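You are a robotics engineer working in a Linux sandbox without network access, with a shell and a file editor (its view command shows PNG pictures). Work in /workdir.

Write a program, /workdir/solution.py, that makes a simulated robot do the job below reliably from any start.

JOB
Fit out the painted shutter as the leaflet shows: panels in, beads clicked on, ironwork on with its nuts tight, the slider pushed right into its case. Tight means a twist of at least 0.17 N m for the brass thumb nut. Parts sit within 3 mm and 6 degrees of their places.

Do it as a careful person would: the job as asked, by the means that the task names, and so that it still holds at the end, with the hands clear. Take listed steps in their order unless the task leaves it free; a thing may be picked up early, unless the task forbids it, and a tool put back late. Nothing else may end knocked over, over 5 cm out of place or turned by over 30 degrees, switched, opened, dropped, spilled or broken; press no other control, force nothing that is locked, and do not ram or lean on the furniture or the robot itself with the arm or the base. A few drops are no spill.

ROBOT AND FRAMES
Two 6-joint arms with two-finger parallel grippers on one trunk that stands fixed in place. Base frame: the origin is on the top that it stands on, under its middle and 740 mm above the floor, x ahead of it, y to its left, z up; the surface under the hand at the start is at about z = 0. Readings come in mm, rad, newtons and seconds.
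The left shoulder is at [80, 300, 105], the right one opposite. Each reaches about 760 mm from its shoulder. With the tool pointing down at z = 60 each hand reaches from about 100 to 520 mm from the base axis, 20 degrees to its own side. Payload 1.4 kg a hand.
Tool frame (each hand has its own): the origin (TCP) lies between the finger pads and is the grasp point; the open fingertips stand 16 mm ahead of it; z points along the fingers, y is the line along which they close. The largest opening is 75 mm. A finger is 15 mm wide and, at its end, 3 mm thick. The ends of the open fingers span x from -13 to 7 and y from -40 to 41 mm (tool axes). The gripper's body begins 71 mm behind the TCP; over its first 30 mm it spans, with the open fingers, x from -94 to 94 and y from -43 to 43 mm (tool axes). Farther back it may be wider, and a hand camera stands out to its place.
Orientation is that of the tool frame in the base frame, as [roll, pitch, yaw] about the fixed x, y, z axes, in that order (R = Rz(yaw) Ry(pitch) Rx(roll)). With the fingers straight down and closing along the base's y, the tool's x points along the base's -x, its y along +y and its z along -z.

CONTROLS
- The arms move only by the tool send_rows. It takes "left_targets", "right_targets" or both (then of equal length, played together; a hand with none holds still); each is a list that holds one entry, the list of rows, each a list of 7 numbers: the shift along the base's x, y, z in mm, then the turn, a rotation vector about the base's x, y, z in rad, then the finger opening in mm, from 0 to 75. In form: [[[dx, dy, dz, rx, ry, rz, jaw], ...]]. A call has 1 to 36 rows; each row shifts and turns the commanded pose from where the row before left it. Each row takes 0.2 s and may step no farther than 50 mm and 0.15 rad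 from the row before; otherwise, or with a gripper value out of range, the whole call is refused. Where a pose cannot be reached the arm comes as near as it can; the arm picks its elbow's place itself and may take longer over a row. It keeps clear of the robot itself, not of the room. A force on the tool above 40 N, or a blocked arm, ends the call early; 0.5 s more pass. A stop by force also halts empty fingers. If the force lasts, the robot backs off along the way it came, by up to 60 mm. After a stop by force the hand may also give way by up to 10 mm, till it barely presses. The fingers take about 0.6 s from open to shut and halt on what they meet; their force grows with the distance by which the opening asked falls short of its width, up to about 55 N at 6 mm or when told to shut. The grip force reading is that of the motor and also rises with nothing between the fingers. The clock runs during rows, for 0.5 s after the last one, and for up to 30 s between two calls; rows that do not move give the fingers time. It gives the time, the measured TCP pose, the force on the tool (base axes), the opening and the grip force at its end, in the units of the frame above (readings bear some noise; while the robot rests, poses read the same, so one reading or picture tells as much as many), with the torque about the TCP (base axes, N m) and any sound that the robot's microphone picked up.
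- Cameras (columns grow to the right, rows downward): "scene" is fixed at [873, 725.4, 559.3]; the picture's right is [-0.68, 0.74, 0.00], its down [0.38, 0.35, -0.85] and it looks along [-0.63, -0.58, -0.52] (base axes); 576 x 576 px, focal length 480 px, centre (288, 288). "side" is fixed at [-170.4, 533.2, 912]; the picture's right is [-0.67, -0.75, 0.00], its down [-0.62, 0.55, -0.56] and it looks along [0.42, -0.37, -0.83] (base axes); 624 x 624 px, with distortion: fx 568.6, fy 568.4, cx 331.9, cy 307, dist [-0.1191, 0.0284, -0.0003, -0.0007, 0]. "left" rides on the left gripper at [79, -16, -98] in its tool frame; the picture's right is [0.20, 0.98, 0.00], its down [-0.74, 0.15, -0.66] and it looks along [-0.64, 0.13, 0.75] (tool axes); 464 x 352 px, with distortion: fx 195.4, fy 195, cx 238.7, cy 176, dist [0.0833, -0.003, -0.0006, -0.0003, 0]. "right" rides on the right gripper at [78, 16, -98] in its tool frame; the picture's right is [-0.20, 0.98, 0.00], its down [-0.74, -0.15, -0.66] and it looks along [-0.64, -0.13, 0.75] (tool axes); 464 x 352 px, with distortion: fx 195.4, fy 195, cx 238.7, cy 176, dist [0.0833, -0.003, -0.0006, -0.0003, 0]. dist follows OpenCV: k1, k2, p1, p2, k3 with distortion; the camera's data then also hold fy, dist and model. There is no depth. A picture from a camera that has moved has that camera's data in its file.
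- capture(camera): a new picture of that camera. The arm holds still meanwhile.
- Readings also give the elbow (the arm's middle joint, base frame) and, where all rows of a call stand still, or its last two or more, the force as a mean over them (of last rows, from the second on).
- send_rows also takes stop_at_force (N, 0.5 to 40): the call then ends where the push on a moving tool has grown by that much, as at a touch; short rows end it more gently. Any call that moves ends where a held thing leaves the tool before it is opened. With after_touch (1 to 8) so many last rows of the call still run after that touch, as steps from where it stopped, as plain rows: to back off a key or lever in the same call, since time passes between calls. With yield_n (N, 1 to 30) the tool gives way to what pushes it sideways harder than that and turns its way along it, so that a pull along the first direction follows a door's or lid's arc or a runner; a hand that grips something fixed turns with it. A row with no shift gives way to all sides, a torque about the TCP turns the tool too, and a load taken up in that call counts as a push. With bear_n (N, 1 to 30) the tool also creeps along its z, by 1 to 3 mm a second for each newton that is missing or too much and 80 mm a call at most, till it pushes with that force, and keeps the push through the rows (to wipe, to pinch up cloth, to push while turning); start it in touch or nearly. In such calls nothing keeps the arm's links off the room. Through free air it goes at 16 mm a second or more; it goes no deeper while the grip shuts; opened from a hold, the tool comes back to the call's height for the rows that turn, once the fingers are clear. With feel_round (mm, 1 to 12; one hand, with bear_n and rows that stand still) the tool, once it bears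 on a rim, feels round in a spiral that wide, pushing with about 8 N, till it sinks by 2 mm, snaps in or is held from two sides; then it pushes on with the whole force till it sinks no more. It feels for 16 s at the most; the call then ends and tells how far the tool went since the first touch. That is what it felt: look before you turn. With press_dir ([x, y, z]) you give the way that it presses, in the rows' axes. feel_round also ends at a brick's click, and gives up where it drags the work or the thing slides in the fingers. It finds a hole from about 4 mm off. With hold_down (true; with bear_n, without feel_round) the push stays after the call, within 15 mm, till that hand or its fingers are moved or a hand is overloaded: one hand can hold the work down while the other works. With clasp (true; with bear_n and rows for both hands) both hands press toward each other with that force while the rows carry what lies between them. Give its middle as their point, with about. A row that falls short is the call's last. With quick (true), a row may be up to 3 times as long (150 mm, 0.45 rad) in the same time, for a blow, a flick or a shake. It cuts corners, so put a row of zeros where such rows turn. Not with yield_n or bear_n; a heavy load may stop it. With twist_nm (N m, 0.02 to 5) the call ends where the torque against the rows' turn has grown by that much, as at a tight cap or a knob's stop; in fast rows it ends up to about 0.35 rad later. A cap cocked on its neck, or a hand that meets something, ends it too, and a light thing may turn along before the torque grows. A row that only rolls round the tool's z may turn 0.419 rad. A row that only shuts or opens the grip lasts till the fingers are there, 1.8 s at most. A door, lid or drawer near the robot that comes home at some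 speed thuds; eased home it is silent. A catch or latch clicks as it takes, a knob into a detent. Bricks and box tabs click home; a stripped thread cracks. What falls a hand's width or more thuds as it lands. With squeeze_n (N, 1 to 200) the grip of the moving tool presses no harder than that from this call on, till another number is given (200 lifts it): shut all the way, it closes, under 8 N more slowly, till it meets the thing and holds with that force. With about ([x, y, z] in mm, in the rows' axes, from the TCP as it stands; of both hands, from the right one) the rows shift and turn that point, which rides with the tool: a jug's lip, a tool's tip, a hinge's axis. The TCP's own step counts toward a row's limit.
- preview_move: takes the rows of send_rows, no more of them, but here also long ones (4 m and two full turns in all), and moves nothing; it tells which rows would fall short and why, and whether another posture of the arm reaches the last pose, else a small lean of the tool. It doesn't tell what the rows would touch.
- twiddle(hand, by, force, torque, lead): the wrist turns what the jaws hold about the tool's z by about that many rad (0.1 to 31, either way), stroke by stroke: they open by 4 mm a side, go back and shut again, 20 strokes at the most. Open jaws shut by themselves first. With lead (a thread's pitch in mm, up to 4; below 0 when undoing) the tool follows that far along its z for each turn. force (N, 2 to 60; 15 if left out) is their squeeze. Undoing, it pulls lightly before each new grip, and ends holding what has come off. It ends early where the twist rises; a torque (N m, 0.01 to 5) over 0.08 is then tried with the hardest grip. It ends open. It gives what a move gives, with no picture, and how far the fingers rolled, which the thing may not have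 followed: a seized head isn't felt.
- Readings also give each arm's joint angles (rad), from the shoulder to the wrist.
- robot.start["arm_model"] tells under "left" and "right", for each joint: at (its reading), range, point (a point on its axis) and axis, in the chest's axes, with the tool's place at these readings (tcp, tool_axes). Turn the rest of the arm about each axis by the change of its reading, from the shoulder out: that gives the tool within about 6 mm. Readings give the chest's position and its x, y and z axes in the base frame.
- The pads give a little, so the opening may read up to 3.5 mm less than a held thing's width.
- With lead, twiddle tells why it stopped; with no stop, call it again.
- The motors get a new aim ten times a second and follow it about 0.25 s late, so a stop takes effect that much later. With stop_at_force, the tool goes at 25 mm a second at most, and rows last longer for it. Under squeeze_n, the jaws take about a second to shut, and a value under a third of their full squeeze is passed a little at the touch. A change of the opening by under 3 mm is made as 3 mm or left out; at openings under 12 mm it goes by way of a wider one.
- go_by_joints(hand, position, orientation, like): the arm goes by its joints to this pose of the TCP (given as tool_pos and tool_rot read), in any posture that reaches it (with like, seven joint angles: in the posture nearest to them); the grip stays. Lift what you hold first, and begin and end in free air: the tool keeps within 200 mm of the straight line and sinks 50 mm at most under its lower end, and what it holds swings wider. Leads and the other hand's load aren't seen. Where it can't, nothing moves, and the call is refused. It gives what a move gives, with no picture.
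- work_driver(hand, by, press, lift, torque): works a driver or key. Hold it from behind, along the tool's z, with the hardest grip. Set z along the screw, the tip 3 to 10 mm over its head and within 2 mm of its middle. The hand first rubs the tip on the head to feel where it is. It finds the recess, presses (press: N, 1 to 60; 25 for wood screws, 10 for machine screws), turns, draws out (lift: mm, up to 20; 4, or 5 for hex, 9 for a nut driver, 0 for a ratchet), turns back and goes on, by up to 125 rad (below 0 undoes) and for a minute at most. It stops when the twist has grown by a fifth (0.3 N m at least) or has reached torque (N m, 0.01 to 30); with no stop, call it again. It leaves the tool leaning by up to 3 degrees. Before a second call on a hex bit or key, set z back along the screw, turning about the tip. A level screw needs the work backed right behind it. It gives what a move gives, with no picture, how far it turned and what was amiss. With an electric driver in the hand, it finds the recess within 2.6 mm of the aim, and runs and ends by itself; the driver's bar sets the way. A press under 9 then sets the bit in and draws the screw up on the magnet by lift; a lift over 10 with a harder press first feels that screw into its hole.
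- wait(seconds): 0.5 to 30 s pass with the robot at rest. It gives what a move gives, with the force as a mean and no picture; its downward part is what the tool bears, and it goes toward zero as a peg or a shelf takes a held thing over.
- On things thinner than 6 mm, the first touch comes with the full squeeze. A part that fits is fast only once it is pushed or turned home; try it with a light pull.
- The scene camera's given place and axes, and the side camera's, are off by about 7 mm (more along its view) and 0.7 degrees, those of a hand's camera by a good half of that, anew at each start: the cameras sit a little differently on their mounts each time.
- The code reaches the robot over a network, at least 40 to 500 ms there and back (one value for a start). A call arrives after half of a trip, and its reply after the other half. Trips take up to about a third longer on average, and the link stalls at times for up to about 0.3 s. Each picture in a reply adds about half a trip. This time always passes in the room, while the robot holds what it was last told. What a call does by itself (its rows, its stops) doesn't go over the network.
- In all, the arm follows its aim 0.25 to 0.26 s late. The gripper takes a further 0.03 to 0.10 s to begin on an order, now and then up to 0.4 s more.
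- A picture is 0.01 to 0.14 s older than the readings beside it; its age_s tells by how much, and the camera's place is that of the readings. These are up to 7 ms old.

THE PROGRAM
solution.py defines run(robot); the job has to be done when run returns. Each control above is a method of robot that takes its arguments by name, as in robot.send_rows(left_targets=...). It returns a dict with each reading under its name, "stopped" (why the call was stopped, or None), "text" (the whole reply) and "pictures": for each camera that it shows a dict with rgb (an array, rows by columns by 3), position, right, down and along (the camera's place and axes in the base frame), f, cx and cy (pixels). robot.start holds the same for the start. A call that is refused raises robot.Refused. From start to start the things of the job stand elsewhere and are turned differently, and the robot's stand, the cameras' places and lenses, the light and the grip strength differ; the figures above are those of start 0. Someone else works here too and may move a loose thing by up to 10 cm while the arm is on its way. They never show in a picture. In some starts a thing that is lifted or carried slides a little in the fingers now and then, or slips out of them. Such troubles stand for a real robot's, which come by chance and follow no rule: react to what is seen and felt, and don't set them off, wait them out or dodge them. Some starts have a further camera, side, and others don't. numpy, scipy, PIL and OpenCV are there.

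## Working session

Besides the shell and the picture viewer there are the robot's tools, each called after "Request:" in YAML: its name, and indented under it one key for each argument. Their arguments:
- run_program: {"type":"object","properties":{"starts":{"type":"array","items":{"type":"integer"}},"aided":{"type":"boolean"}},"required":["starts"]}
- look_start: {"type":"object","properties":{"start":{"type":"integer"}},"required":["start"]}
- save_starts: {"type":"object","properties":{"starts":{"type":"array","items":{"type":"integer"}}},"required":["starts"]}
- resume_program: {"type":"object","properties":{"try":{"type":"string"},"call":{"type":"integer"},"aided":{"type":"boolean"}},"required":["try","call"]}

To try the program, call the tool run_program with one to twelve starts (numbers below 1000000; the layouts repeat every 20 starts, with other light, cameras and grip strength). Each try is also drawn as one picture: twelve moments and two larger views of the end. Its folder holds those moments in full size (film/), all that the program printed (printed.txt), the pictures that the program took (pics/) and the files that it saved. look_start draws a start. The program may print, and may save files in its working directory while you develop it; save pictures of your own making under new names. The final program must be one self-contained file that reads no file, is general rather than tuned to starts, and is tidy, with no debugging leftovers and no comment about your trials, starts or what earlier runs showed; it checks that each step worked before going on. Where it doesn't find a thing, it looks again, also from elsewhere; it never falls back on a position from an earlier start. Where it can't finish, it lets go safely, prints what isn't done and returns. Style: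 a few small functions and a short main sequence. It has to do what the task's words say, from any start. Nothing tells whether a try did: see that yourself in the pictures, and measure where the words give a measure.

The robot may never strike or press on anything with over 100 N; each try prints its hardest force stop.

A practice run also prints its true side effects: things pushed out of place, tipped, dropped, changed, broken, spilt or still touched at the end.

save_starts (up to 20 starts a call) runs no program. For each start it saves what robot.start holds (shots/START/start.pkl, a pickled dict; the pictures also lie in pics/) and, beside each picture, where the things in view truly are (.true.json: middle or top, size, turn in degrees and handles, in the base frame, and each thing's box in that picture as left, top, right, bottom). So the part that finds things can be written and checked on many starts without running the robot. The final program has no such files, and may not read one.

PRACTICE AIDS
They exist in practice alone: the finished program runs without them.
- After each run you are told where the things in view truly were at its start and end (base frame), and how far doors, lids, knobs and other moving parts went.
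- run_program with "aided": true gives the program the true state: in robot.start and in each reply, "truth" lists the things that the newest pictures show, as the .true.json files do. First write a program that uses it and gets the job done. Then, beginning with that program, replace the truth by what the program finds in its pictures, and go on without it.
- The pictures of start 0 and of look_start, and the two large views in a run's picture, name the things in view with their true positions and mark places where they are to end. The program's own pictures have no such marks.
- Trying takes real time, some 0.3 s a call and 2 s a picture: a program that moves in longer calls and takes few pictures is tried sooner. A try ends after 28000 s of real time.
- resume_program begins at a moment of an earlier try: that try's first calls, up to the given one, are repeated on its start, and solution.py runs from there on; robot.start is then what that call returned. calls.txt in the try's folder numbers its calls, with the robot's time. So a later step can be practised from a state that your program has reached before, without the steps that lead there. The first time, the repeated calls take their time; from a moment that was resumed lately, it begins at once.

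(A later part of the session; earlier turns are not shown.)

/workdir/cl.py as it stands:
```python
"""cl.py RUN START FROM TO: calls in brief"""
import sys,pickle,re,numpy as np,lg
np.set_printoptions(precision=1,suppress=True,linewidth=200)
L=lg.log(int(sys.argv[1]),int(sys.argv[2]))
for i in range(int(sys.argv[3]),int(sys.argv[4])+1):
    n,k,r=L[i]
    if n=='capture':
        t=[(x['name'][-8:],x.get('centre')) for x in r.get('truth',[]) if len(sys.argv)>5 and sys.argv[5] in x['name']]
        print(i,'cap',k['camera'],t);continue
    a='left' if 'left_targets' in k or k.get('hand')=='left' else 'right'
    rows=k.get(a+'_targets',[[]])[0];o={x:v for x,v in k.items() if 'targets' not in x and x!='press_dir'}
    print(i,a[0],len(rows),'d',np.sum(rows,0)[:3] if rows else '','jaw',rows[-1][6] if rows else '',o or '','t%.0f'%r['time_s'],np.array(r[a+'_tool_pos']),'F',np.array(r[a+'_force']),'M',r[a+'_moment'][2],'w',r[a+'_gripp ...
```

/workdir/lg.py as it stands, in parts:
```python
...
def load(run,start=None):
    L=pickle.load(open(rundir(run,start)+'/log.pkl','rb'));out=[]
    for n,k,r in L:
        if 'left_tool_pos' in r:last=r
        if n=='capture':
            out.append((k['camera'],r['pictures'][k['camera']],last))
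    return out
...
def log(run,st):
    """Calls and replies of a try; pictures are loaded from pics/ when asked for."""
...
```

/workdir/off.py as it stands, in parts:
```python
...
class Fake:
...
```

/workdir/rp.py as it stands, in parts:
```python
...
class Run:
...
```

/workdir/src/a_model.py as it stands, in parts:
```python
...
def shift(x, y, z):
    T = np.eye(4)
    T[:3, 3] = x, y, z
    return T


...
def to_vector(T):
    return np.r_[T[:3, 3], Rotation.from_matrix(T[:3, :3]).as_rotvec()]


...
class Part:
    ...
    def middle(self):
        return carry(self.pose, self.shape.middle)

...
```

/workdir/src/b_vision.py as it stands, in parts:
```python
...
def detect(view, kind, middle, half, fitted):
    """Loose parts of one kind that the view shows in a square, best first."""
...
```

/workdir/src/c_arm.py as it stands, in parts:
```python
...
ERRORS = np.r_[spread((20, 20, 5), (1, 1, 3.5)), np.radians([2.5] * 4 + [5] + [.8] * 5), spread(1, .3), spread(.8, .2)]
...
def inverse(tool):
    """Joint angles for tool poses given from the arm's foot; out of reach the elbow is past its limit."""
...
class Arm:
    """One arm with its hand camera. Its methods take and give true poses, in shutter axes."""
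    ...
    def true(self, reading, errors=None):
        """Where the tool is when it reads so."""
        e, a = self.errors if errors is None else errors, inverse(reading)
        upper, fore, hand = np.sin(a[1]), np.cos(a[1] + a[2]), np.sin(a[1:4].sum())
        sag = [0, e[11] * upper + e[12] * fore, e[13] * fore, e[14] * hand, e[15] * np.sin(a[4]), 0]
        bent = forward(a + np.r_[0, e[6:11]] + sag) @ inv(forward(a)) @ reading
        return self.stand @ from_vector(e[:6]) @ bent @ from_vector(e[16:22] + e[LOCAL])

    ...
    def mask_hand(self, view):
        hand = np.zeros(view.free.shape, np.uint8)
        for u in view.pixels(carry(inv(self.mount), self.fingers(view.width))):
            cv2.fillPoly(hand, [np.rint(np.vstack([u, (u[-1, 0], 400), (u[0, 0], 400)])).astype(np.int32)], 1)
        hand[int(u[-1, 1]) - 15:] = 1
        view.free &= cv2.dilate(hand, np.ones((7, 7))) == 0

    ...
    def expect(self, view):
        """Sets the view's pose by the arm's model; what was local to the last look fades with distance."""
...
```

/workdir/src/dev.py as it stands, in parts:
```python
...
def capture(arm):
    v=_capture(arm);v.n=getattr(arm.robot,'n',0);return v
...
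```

```bash
cd /workdir && python cl.py 8 2 944 951 | cut -c1-150; python - <<'E'
import lg
L=lg.log(8,2);last=None;c=0
for i,(n,k,r) in enumerate(L):
    h=[(x['centre'],x['yaw'],x['tilt']) for x in r.get('truth',[]) if 'handle' in x['name']]
    if 990<i<1320 and n=='capture' and h and h!=last:print(i,h);last=h
E
grep -c . runs/008_start2/say.txt; export OMP_NUM_THREADS=1; grep -n -i -B1 -A3 "preview" exp/*.py | head -10
```

```text
944 cap left []
945 l 2 d [ 1.2 -0.6 -5.3] jaw 22.0  t1550 [498.7 173.8  71.5] F [ 2.1 -0.1 -0.2] M 0.01 w 21.9 g 0.0  
946 l 2 d [ 0.1 -1.1 -1.5] jaw 22.0  t1551 [499.  172.3  68.8] F [ 1.  -0.6  0.7] M 0.0 w 21.9 g 0.1  
947 l 2 d [-0.2  0.4  1.2] jaw 22.0  t1552 [499.2 172.7  69.3] F [ 1.6 -1.2  0.2] M -0.02 w 21.9 g 0.1  
948 l 2 d [  0.1  -3.  -16. ] jaw 22.0  t1554 [499.4 170.   55.4] F [-0.8 -0.4 -0.7] M 0.03 w 21.9 g 0.1  
949 l 2 d [-0.1 -0.3 -2.1] jaw 22.0  t1555 [498.3 169.6  52. ] F [ 1.5 -0.8  0.1] M 0.02 w 21.9 g 0.1  
950 l 2 d [1.  0.1 1.3] jaw 22.0  t1556 [501.1 168.4  56.3] F [-3.   0.7 -0.5] M -0.01 w 21.9 g 0.1  
951 l 1 d [0. 0. 0.] jaw 0.0  t1557 [500.1 168.3  56.1] F [-2.6  1.2 -0.3] M 0.04 w 10.0 g 59.1  
992 [([235.0, 159.0, 82.0], 89.0, 5)]
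994 [([235.0, 158.0, 85.0], 89.0, 5)]
999 [([234.0, 159.0, 79.0], 89.0, 4)]
1013 [([140.0, 146.0, 50.0], 88.0, 6)]
1021 [([142.0, 146.0, 22.0], 89.0, 0)]
318
exp/e1.py-9-    r=R.capture(camera='left'); print(r['text'],r.keys())
exp/e1.py:10:    print(R.preview_move(left_targets=[[[200,-300,0,0,0,0,75]]]))
exp/e1.py-11-    for y in (120,20,-80):
exp/e1.py-12-      for z in (260,170):
exp/e1.py-13-        goto(R,'left',[500+(z-170)*.35,y,z],down(-10,45),it=1)
```

```bash
cd /workdir && cat > t17.py <<'E'
from off import *
def pose(r,a):
    T=shift(*r[a+'_tool_pos']);T[:3,:3]=Rotation.from_euler('xyz',r[a+'_tool_rot']).as_matrix();return T
def series(run,st,arm,upto=520):
    L=lg.log(run,st);foot=inv(shift(60,300 if arm=='left' else -300,0));C=None;out=[];seg=0;prev=pose(L[0][2],arm);C=prev.copy()
    for i,(n,k,r) in enumerate(L[:upto]):
        if n!='send_rows' or arm+'_targets' not in k:continue
        c0=inverse(foot@C)
        for row in k[arm+'_targets'][0]:
            C[:3,3]+=row[:3];C[:3,:3]=Rotation.from_rotvec(row[3:6]).as_matrix()@C[:3,:3]
        now=pose(r,arm);special=r['stopped'] or 'out of reach' in r['text'] or 'bear_n' in k
        if special or 'stop_at_force' in k:
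            seg+=1
            if special:C=now.copy()
        else: out.append((i,seg,c0,inverse(foot@C),inverse(foot@prev),inverse(foot@now)))
        prev=now
    return out
if __name__=='__main__':
  np.set_printoptions(precision=1,suppress=True,linewidth=200)
  for st,arm in ((2,'left'),):
    for i,seg,c0,c1,q0,q1 in series(8,st,arm)[8:42]:
        print(i,seg,'dc',np.array2string(1e3*(c1-c0),formatter={'float':lambda v:'%5.0f'%v}),'dq',np.array2string(1e3*(q1-q0),formatter={'float':lambda v:'%5.0f'%v}),'c-q',np.array2string(1e3*(c1-q1),formatter={'float':lambda v:'%5.1f'%v}))
E
python t17.py
```

```text
32 0 dc [ -293   306   -74  -127   -10 -1884] dq [ -289   303   -74  -127    -9 -1878] c-q [ -3.4   3.3   0.6  -5.9   1.1  -3.8]
34 0 dc [   -9    18   118  -134     6    -9] dq [  -14    16   119  -137     9    -6] c-q [  1.7   5.4  -0.4  -2.9  -1.0  -6.9]
36 0 dc [    4     6    15   -17    -2    -1] dq [    6     9     9   -10    -4    -2] c-q [ -0.1   1.9   6.0 -10.7   1.1  -6.4]
37 0 dc [   -1    17    53   -74     2    -0] dq [   -0     8    62   -79     2    -4] c-q [ -1.3  10.0  -3.4  -6.1   1.5  -2.5]
38 0 dc [   -1     8    -9     5     0     4] dq [    1     6    -3     0    -1    -1] c-q [ -3.4  11.1  -8.9  -1.8   3.0   2.3]
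39 0 dc [   -2     1    -6     4     1     5] dq [   -1     5   -10     4    -1     1] c-q [ -4.8   7.2  -4.0  -1.0   5.1   6.4]
40 0 dc [    0     0     0     0     0     0] dq [   -2     2    -2     4     3     2] c-q [ -2.7   5.3  -1.6  -4.7   1.9   4.3]
41 0 dc [   -1   -32   -85   117    -0     1] dq [   -0   -24   -91   117     1     0] c-q [ -3.1  -2.5   4.0  -5.0   1.3   4.6]
42 0 dc [ -956    22  -109    81   -20   961] dq [ -956    19  -106    76   -22   957] c-q [ -3.2   0.2   1.1  -0.3   3.9   8.8]
44 0 dc [   -7    -1    35   -39    10    12] dq [   -5     0    37   -37     5     8] c-q [ -4.4  -1.0  -1.0  -2.1   9.4  12.3]
46 0 dc [   -4     0    24   -31     5     3] dq [   -6    -2    25   -31    10    11] c-q [ -2.2   0.7  -2.0  -2.0   4.8   4.7]
48 0 dc [   -2     3     9   -13     1    -3] dq [   -2     4     8   -13     1    -0] c-q [ -2.3  -0.5  -0.3  -2.1   4.3   2.4]
53 4 dc [    0     0     0     0     0     0] dq [   -0    -0     1    -1     0     0] c-q [  0.4   0.4  -1.3   0.9  -0.0  -0.4]
54 4 dc [    0   -17   -60    77     0    -0] dq [    1   -14   -56    71     2     1] c-q [ -0.6  -2.9  -5.6   6.9  -1.6  -1.3]
55 4 dc [    1   -14  -103   117     0    -1] dq [    5   -14   -99   113    -1    -2] c-q [ -4.5  -2.5  -9.9  11.0  -0.8  -0.5]
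56 4 dc [    0     0     0     0     0     0] dq [    2    -3     1     2     1    -7] c-q [ -6.2   0.1 -10.8   8.8  -1.4   6.2]
58 4 dc [ 1448  -241   304   -49    19  1701] dq [ 1442  -232   290   -35    20  1699] c-q [  0.2  -9.8   3.6  -4.6  -2.4   8.2]
60 4 dc [   12    22   118  -152    -6    -3] dq [   14    21   113  -152    -5    -1] c-q [ -1.5  -9.5   8.4  -4.4  -3.0   6.1]
62 4 dc [   -1     5    20   -23    -1    -2] dq [   -2     1    24   -23    -1     1] c-q [  0.2  -4.8   5.2  -4.5  -3.1   3.1]
63 4 dc [    2    27    46   -71    -0    -4] dq [    6    26    49   -75    -0    -2] c-q [ -3.1  -3.8   2.4  -0.7  -3.1   0.9]
64 4 dc [    0     0     0     0     0     0] dq [    2     3    -2     2    -3    -1] c-q [ -5.5  -6.7   4.2  -2.5  -0.3   2.3]
65 4 dc [   -2   -36   -90   125    -0     2] dq [   -3   -33   -82   112    -0     1] c-q [ -4.1  -9.6  -3.0  10.0  -0.3   3.0]
66 4 dc [-1766   779 -1162   385   -28 -1383] dq [-1771   767 -1157   388   -28 -1374] c-q [  0.9   2.9  -7.7   6.6  -0.1  -5.4]
68 4 dc [   -0   -27    92   -69    10     3] dq [   -0   -22    90   -64     6     0] c-q [  1.2  -1.9  -5.1   1.5   3.7  -2.4]
70 4 dc [   -0    -9    32   -34     8     4] dq [   -1    -8    33   -36     9     1] c-q [  1.4  -2.5  -6.1   3.1   2.9   1.4]
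72 4 dc [   -1     2     9    -9     3     5] dq [   -0    -1    12   -11     4     4] c-q [  0.7   0.4  -9.9   4.9   2.1   1.9]
77 8 dc [    0     0     0     0     0     0] dq [   -1     3    -2     1     2    -1] c-q [  0.9  -3.2   1.8  -1.1  -1.6   1.2]
78 8 dc [    0     2   -82    81    -0    -0] dq [   -0     3   -87    77     1     0] c-q [  1.4  -4.7   6.1   2.4  -2.2   0.6]
79 8 dc [    1    -6  -112    98     1    -0] dq [    4   -11   -88    86     1    -0] c-q [ -2.0  -0.2 -17.6  14.1  -2.4   0.2]
80 8 dc [   -3     5   -25    12    -0    -0] dq [   -3     4   -34    17    -1    -0] c-q [ -2.8   1.1  -8.2   9.8  -1.7  -0.2]
81 8 dc [    0     0     0     0     0     0] dq [   -3    -0     7    -2     5     0] c-q [ -0.2   1.6 -14.7  12.0  -6.7  -0.6]
83 8 dc [ 1582  -850   935  -148     4   592] dq [ 1581  -840   918  -136     2   588] c-q [  0.4  -8.7   2.3  -0.3  -4.6   3.3]
209 8 dc [ -622   189    91  -351   -32  -102] dq [ -622   184   101  -357   -29   -88] c-q [  0.8  -3.6  -7.6   5.2  -8.1 -10.3]
211 8 dc [   -0   -10   -89    99     0     0] dq [    2    -5   -90    94    -0    -2] c-q [ -0.9  -8.8  -7.3  10.0  -7.8  -8.7]
```

```bash
cd /workdir && cat > t18.py <<'E'
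from rp import *
r=Run(8,18);S=pickle.load(open(r.d+'/snaps.pkl','rb'));print(sorted(S)[:6])
def full(x):return {**x,'pictures':{c:x['pictures'][c] for c in x['pictures']}}
R=Fake(full(r.L[0][2]));arm=Arm(R,'left');vars(arm).update(S[94]['arms'][0])
R.pic=r.L[97][2]['pictures']['left'];arm.reply=r.L[96][2];v=arm.capture();arm.mask_hand(v)
ex=arm.expect(v).copy()
J=np.array([to_vector(inv(ex)@arm.true(v.reading,arm.errors+d)@arm.mount) for d in np.eye(len(ERRORS))*1e-5]).T/1e-5
print('sigma',np.sqrt(np.diag(J@arm.doubt@J.T))*(1,1,1,57,57,57))
print('fit moved',to_vector(inv(ex)@r.K[97]['pose'])*(1,1,1,57,57,57),r.K[97]['agreement'])
for pose in (ex,r.K[97]['pose']):
    v.pose=pose;print([(p.middle().round(1).tolist(),round(p.score,2)) for p in detect(v,'long bead',(70,-305),140,[])])
print([(k,p[:3,3].round(1).tolist()) for k,p,s,f in S[94]['parts'] if k=='long bead'])
print(arm.errors[:3],np.degrees(arm.errors[3:16]))
E
python t18.py; head -2 runs/008_start18/say.txt; grep -h result runs/008_start*/say.txt | awk '{print $3*$4}' | sort -n | head -12 | tr '\n' ' '
```

```text
[34, 65, 94, 378, 409, 447]
sigma [1.4 1.4 1.4 0.4 0.3 0.3]
fit moved [ 0.5  0.3  0.1 -0.1  0.1  0.2] 0.27618889006015146
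[([-8.4, -304.8, 15.8], np.float64(0.87)), ([136.0, -301.7, 15.9], np.float64(0.65)), ([39.8, -314.8, 15.8], np.float64(0.49)), ([87.9, -307.2, 18.1], np.float64(0.36)), ([112.3, -313.1, 18.1], np.float64(0.11)), ([62.9, -312.7, 18.1], np.float64(0.07))]
[([-7.2, -305.2, 15.8], np.float64(0.87)), ([40.7, -305.4, 15.7], np.float64(0.77)), ([89.2, -308.2, 15.9], np.float64(0.39)), ([137.8, -304.6, 15.8], np.float64(0.21)), ([9.6, -314.0, 15.8], np.float64(0.21))]
[('long bead', [70.3, -305.5, 9.0]), ('long bead', [-25.3, -305.7, 9.0]), ('long bead', [22.9, -306.0, 9.0]), ('long bead', [119.2, -304.7, 8.8])]
[18.  -1.  -4.4] [ 0.  -0.7  0.6  0.4  0.3  5.6 -1.2  1.2  0.5 -0.   0.2 -0.4 -0. ]
0.73 0.78 0.75 0.79 0.74 0.57 0.51 [16.8 -0.7  2.3] [ 0.  -0.6  0.4  0.1  2.   4.1 -0.9  1.4]
0.81 0.79 0.83 0.73 0.81 0.73 0.63 [-14.1  -3.3   0. ] [ 0.2 -0.9  0.2  0.4  0.4 -2.2 -0.5 -3. ]
0.17 0.27 0.3 0.3 0.33 0.47 0.5 0.504 0.54 0.57 0.57 0.59 
```

```bash
cd /workdir && ls && wc -l src/* && cat mk.sh && cat src/a_model.py
```

```text
ba.pkl
ba.py
cal.py
cl.py
col.py
exp
fing.pkl
fing.py
geo.py
kin0.py
lay.py
lg.py
link2log.py
mk.sh
mock.py
off.py
ortho.py
pics
replay.py
rp.py
runs
shots
solution.py
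src
st.py
start0
sy.sh
t1.py
t10.py
t11.py
t12.py
t13.py
t14.py
t15.py
t16.py
t17.py
t18.py
t2.py
t3.py
t4.py
t5.py
t6.py
t7.py
t8.py
t9.py
tmp
v
vw.py
  247 src/a_model.py
  350 src/b_vision.py
  247 src/c_arm.py
  173 src/d_plan.py
   71 src/dev.py
  382 src/e_job.py
   92 src/vis0.py
 1562 total
#!/bin/sh
cd /workdir; cat src/a_model.py src/b_vision.py src/c_arm.py $(ls src/d_*.py src/e_*.py 2>/dev/null) src/dev.py "$@" > solution.py && python -c "import solution"
"""Fits out the painted shutter: panels, beads, ironwork, nuts and slider.

All poses are 4 x 4 matrices in mm, in shutter axes: the origin lies on the bench under the shutter's
middle, x points toward the hinge side, z up. A part's own origin is the middle of its underside, with
x along its length. The hand cameras fit edge models of the shutter and the parts to each picture;
every such fit also refines a model of the arm's errors.
"""
import copy
import itertools

import cv2
import numpy as np
from numpy.linalg import inv, norm
from scipy.optimize import linprog
from scipy.spatial import ConvexHull
from scipy.spatial.transform import Rotation

# ---------------------------------------------------------------- poses


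def shift(x, y, z):
    T = np.eye(4)
    T[:3, 3] = x, y, z
    return T


def turn(axis, angle):
    T, i, j = np.eye(4), (axis + 1) % 3, (axis + 2) % 3
    T[i, i] = T[j, j] = np.cos(angle)
    T[j, i], T[i, j] = np.sin(angle), -np.sin(angle)
    return T


def spot(x, y, z, degrees=0):
    return shift(x, y, z) @ turn(2, np.radians(degrees))


def from_vector(d):
    T = shift(*d[:3])
    T[:3, :3] = cv2.Rodrigues(np.array(d[3:], float))[0]
    return T


def to_vector(T):
    return np.r_[T[:3, 3], Rotation.from_matrix(T[:3, :3]).as_rotvec()]


def carry(T, points):
    return np.asarray(points) @ T[:3, :3].T + T[:3, 3]


def unit(v):
    return v / np.maximum(norm(v, axis=-1, keepdims=True), 1e-9)


def ramp(value, zero, one):
    return ((value - zero) / (one - zero)).clip(0, 1)


def spread(mm, degrees):
    """Standard deviations of a pose, as six numbers."""
    return np.r_[np.broadcast_to(mm, 3), np.radians(np.broadcast_to(degrees, 3))]


def heading(T):
    return np.degrees(np.arctan2(T[1, 0], T[0, 0]))


def apart(A, B):
    """How far the origins of two poses, and points 50 mm from them, lie apart."""
    return norm(to_vector(inv(A) @ B) * (1, 1, 1, 50, 50, 50))


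# ---------------------------------------------------------------- shapes

ANY, RED, PLY, TEAL, ORANGE, BLACK, BRASS, STEEL, BENCH = range(9)
# Weighted log brightness, log red / green and log blue / green of each material.
COLOURS = np.array([[2.05, .17, -.27], [1.98, .60, -.32], [2.20, .16, -.34], [2.18, -.40, -.03],
                    [2.02, .60, -.60], [1.72, .06, -.06], [1.95, .33, -1.2], [2.05, .08, -.10],
                    [2.05, .18, -.26]])
BOARD, TOP, PLATE = 9.0, 36.7, 3.0    # heights of the board, of the shutter's face and of an iron plate


def box(xs, ys, zs):
    return np.array(list(itertools.product(xs, ys, zs)), float)


def rod(a, b, radius, sides=16):
    axis = unit(np.subtract(b, a))
    u = unit(np.cross(axis, (0, 1, 0) if abs(axis[1]) < .9 else (1, 0, 0)))
    t = np.arange(sides) * 2 * np.pi / sides
    ring = radius * (1 + 3.3 / sides ** 2) * (np.outer(np.cos(t), u) + np.outer(np.sin(t), np.cross(axis, u)))
    return np.vstack([ring + a, ring + b])


class Shape:
    """Convex solids, each (corners, material), and upright holes, each (x, y, radius), in its plate."""

    def __init__(self, solids, holes=()):
        self.solids, self.holes = solids, holes
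        self.corners = np.vstack([corners for corners, _ in solids])
        self.materials = np.array([material for _, material in solids])
        planes, first, ends, faces = [], [], [], []
        for corners, _ in solids:
            hull = ConvexHull(corners)
            sides, face = np.unique(hull.equations.round(4) + 0., axis=0, return_inverse=True)
            first.append(sum(map(len, planes)))
            planes.append(sides)
            face = face.ravel() + first[-1]
            for (f, k), g in np.ndenumerate(hull.neighbors):
                if g > f and face[f] != face[g]:
                    ends.append(corners[np.delete(hull.simplices[f], k)])
                    faces.append((face[f], face[g]))
        self.planes, self.first = np.vstack(planes), np.array(first)
        self.ends, self.faces = np.array(ends), np.array(faces)
        self.radius = norm(self.corners, axis=1).max()
        self.middle = (self.corners.min(0) + self.corners.max(0)) / 2
        skin = np.linspace(self.ends[:, 0], self.ends[:, 1], 15).reshape(-1, 3)
        self.skin = skin[np.unique((skin // 9).astype(int), axis=0, return_index=True)[1]]

    def hit(self, eye, rays):
        """Multiple of each ray at which it first meets the shape, and the material and the normal there."""
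        slope = (rays @ self.planes[:, :3].T + 1e-12).astype(np.float32)
        t = -(self.planes[:, :3] @ eye + self.planes[:, 3]).astype(np.float32) / slope
        enter = np.maximum.reduceat(np.where(slope < 0, t, -1e9), self.first, 1)
        leave = np.minimum.reduceat(np.where(slope > 0, t, 1e9), self.first, 1)
        enter[(enter > leave) | (enter < 0)] = 1e9
        depth = enter.min(1)
        return depth, self.materials[enter.argmin(1)], self.planes[abs(t - depth[:, None]).argmin(1), :3]

    def distance(self, points):
        heights = (points @ self.planes[:, :3].T + self.planes[:, 3]).astype(np.float32)
        return np.maximum.reduceat(heights, self.first, 1).min(1)


STUDS = [(88.3, 125), (88.3, -125), (-93, 175), (-93, 15), (-93, -45)]
PINS = [(88.3, 151), (88.3, 99), (88.3, -99), (88.3, -151), (-77, -165), (-109, -165)]


def shutter_shape():
    """The frame with its rebates, tongues, studs and pins, on its board on the bench."""
    solids = []
    for zs, x, y in (((TOP - 10, TOP), 46, 55.8), ((BOARD, TOP - 10), 37.4, 47.4)):
        solids += [(box((s * x, s * 125), (-200, 200), zs), RED) for s in (1, -1)]
        solids += [(box((-x, x), ys, zs), RED) for ys in ((-200, -85 - y), (y - 85, 85 - y), (85 + y, 200))]
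    for middle, s in itertools.product((85, -85), (1, -1)):
        solids += [(box((s * 47.6, s * 52.4), (middle - 58.5, middle + 58.5), (TOP, TOP + 4.8)), PLY),
                   (box((-29.7, 29.7), (middle + s * 57.6, middle + s * 62.4), (TOP, TOP + 4.8)), PLY),
                   (box((s * 85, s * 137), (2 * middle, 2.5 * middle), (BOARD, BOARD + 10)), PLY)]
    solids += [(rod((x, y, TOP), (x, y, TOP + 13.5), 2.7, 8), STEEL) for x, y in STUDS]
    solids += [(rod((x, y, TOP), (x, y, TOP + 6.6), 2.1, 8), STEEL) for x, y in PINS]
    return Shape(solids + [(box((-149.7, 229.2), (-449, 449), (0, BOARD)), PLY),
                           (box((-900, 900), (-1500, 1500), (-50, 0)), BENCH)])


def bead_shape(length):
    return Shape([(box((.4 - length / 2, length / 2 - .4), (-8.55, 8.55), (.6, 13.1)), TEAL)])


BOW = [(-57, 0, 6), (-40, 0, 25), (-20, 0, 36.8), (20, 0, 36.8), (40, 0, 25), (57, 0, 6)]
SHUTTER = shutter_shape()
SHAPES = {
    "panel": Shape([(box((-54.9, 54.9), (-45, 45), (1.2, 9.3)), ORANGE),
                    (box((-30, 30), (-20.2, 20.2), (9.3, 20.5)), ORANGE)]),
    "long bead": bead_shape(138),
    "short bead": bead_shape(80),
    "hinge": Shape([(box((-36, 36), (-37, 22), (0, PLATE)), BLACK), (box((-25, 25), (22, 29), (0, PLATE)), BLACK),
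                    (rod((-25, 29.6, 7.6), (25, 29.6, 7.6), 7.3), BLACK)],
                   [(0, -14.8, 3.6), (26, -14.8, 3), (-26, -14.8, 3)]),
    "case": Shape([(box((-84, 84), (-22, 22), (0, 3.4)), BLACK),
                   (box((-29, 84), (-8.6, 8.6), (3.4, 18)), BLACK)],
                  [(-69, 0, 3.7), (51, 16, 3.1), (51, -16, 3.1)]),
    "handle": Shape([(box((s * 52, s * 95), (-13, 13), (0, PLATE)), BLACK) for s in (1, -1)]
                    + [(rod(a, b, 5.1, 12), BLACK) for a, b in zip(BOW, BOW[1:])],
                    [(80, 0, 3.6), (-80, 0, 3.6)]),
    "nut": Shape([(rod((0, 0, 8), (0, 0, 19.6), 11.7, 24), BRASS), (rod((0, 0, 0), (0, 0, 8), 7.5), BRASS),
                  (rod((0, 0, -.1), (0, 0, 19.7), 2.7, 12), ANY)]),
    "slider": Shape([(box((-62, 62), (-5, 5), (0, 10)), STEEL),
                     (np.vstack([rod((-41.5, 0, 20.7), (-41.5, 0, 31), 7.8),
                                 rod((-41.5, 0, 31), (-41.5, 0, 33.6), 5.2)]), BRASS)]),
}
# The leaflet's steps, in order: each kind of part with its places.
STEPS = {
    "panel": [spot(0, y, TOP - 10, 90) for y in (85, -85)],
    "long bead": [spot(x, y, TOP, 90) for y in (85, -85) for x in (50, -50)],
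    "short bead": [spot(0, y, TOP) for y in (-145, -25, 25, 145)],
    "hinge": [spot(103.1, y, TOP, -90) for y in (-125, 125)],
    "case": [spot(-93, -114, TOP, -90)],
    "handle": [spot(-93, 95, TOP, -90)],
    "nut": [spot(x, y, TOP + PLATE) for x, y in STUDS],
    "slider": [spot(-93, -150, TOP + 3.8, -90)],
}
TWO_WAY = ("panel", "long bead", "short bead", "handle", "nut")    # alike after half a turn
# The stances in which parts may lie besides upright, as degrees of roll about their x.
ROLLS = {"long bead": (90, -90, 180), "short bead": (90, -90, 180), "handle": (102,), "nut": (62, 90, 180),
         "slider": (82, -82)}


def rolled(kind, degrees):
    return shift(*SHAPES[kind].middle) @ turn(0, np.radians(degrees)) @ shift(*-SHAPES[kind].middle)


def laid(kind, roll):
    """A part's pose when it is rolled so and touches the level 0."""
    corners = SHAPES[kind].corners
    return shift(0, 0, corners[:, 2].min() - carry(rolled(kind, roll), corners)[:, 2].min()) @ rolled(kind, roll)


def stance(kind, pose):
    """The roll of the stance that is nearest to a pose."""
    return max((0, *ROLLS.get(kind, ())), key=lambda roll: (pose @ rolled(kind, -roll))[2, 2])


def variants(kind, pose):
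    """The poses in which a part is the same as in this one."""
    turns = range(0, 360, 20) if kind == "nut" else (0, 180) if kind in TWO_WAY else [0]
    return [pose @ spot(0, 0, 0, degrees) for degrees in turns]


def nearest_alike(kind, pose, other):
    """Of the poses that look like this one, the nearest to another; a bead's groove is too faint to see."""
    alike = variants(kind, pose) + (variants(kind, pose @ rolled(kind, 180)) if "bead" in kind else [])
    return max(alike, key=lambda p: np.trace(p[:3, :3].T @ other[:3, :3]))


class Trouble(Exception):
    """A step did not work out."""


class Part:
    """A part where it is believed to be; a held part's pose is relative to the tool."""

    def __init__(self, kind, pose, score=0.):
        self.kind, self.shape, self.pose, self.score = kind, SHAPES[kind], pose, score
        self.fitted = self.whole = self.sure = self.studied = False

    def middle(self):
        return carry(self.pose, self.shape.middle)

    def level(self):
        return (self.pose @ rolled(self.kind, -stance(self.kind, self.pose)))[2, 2] > np.cos(.04)

    def overlaps(self, other):
        return any(p.shape.distance(carry(inv(p.pose) @ q.pose, .7 * q.shape.skin + .3 * q.shape.middle)).min() < 0
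                   for p, q in ((self, other), (other, self)))
```

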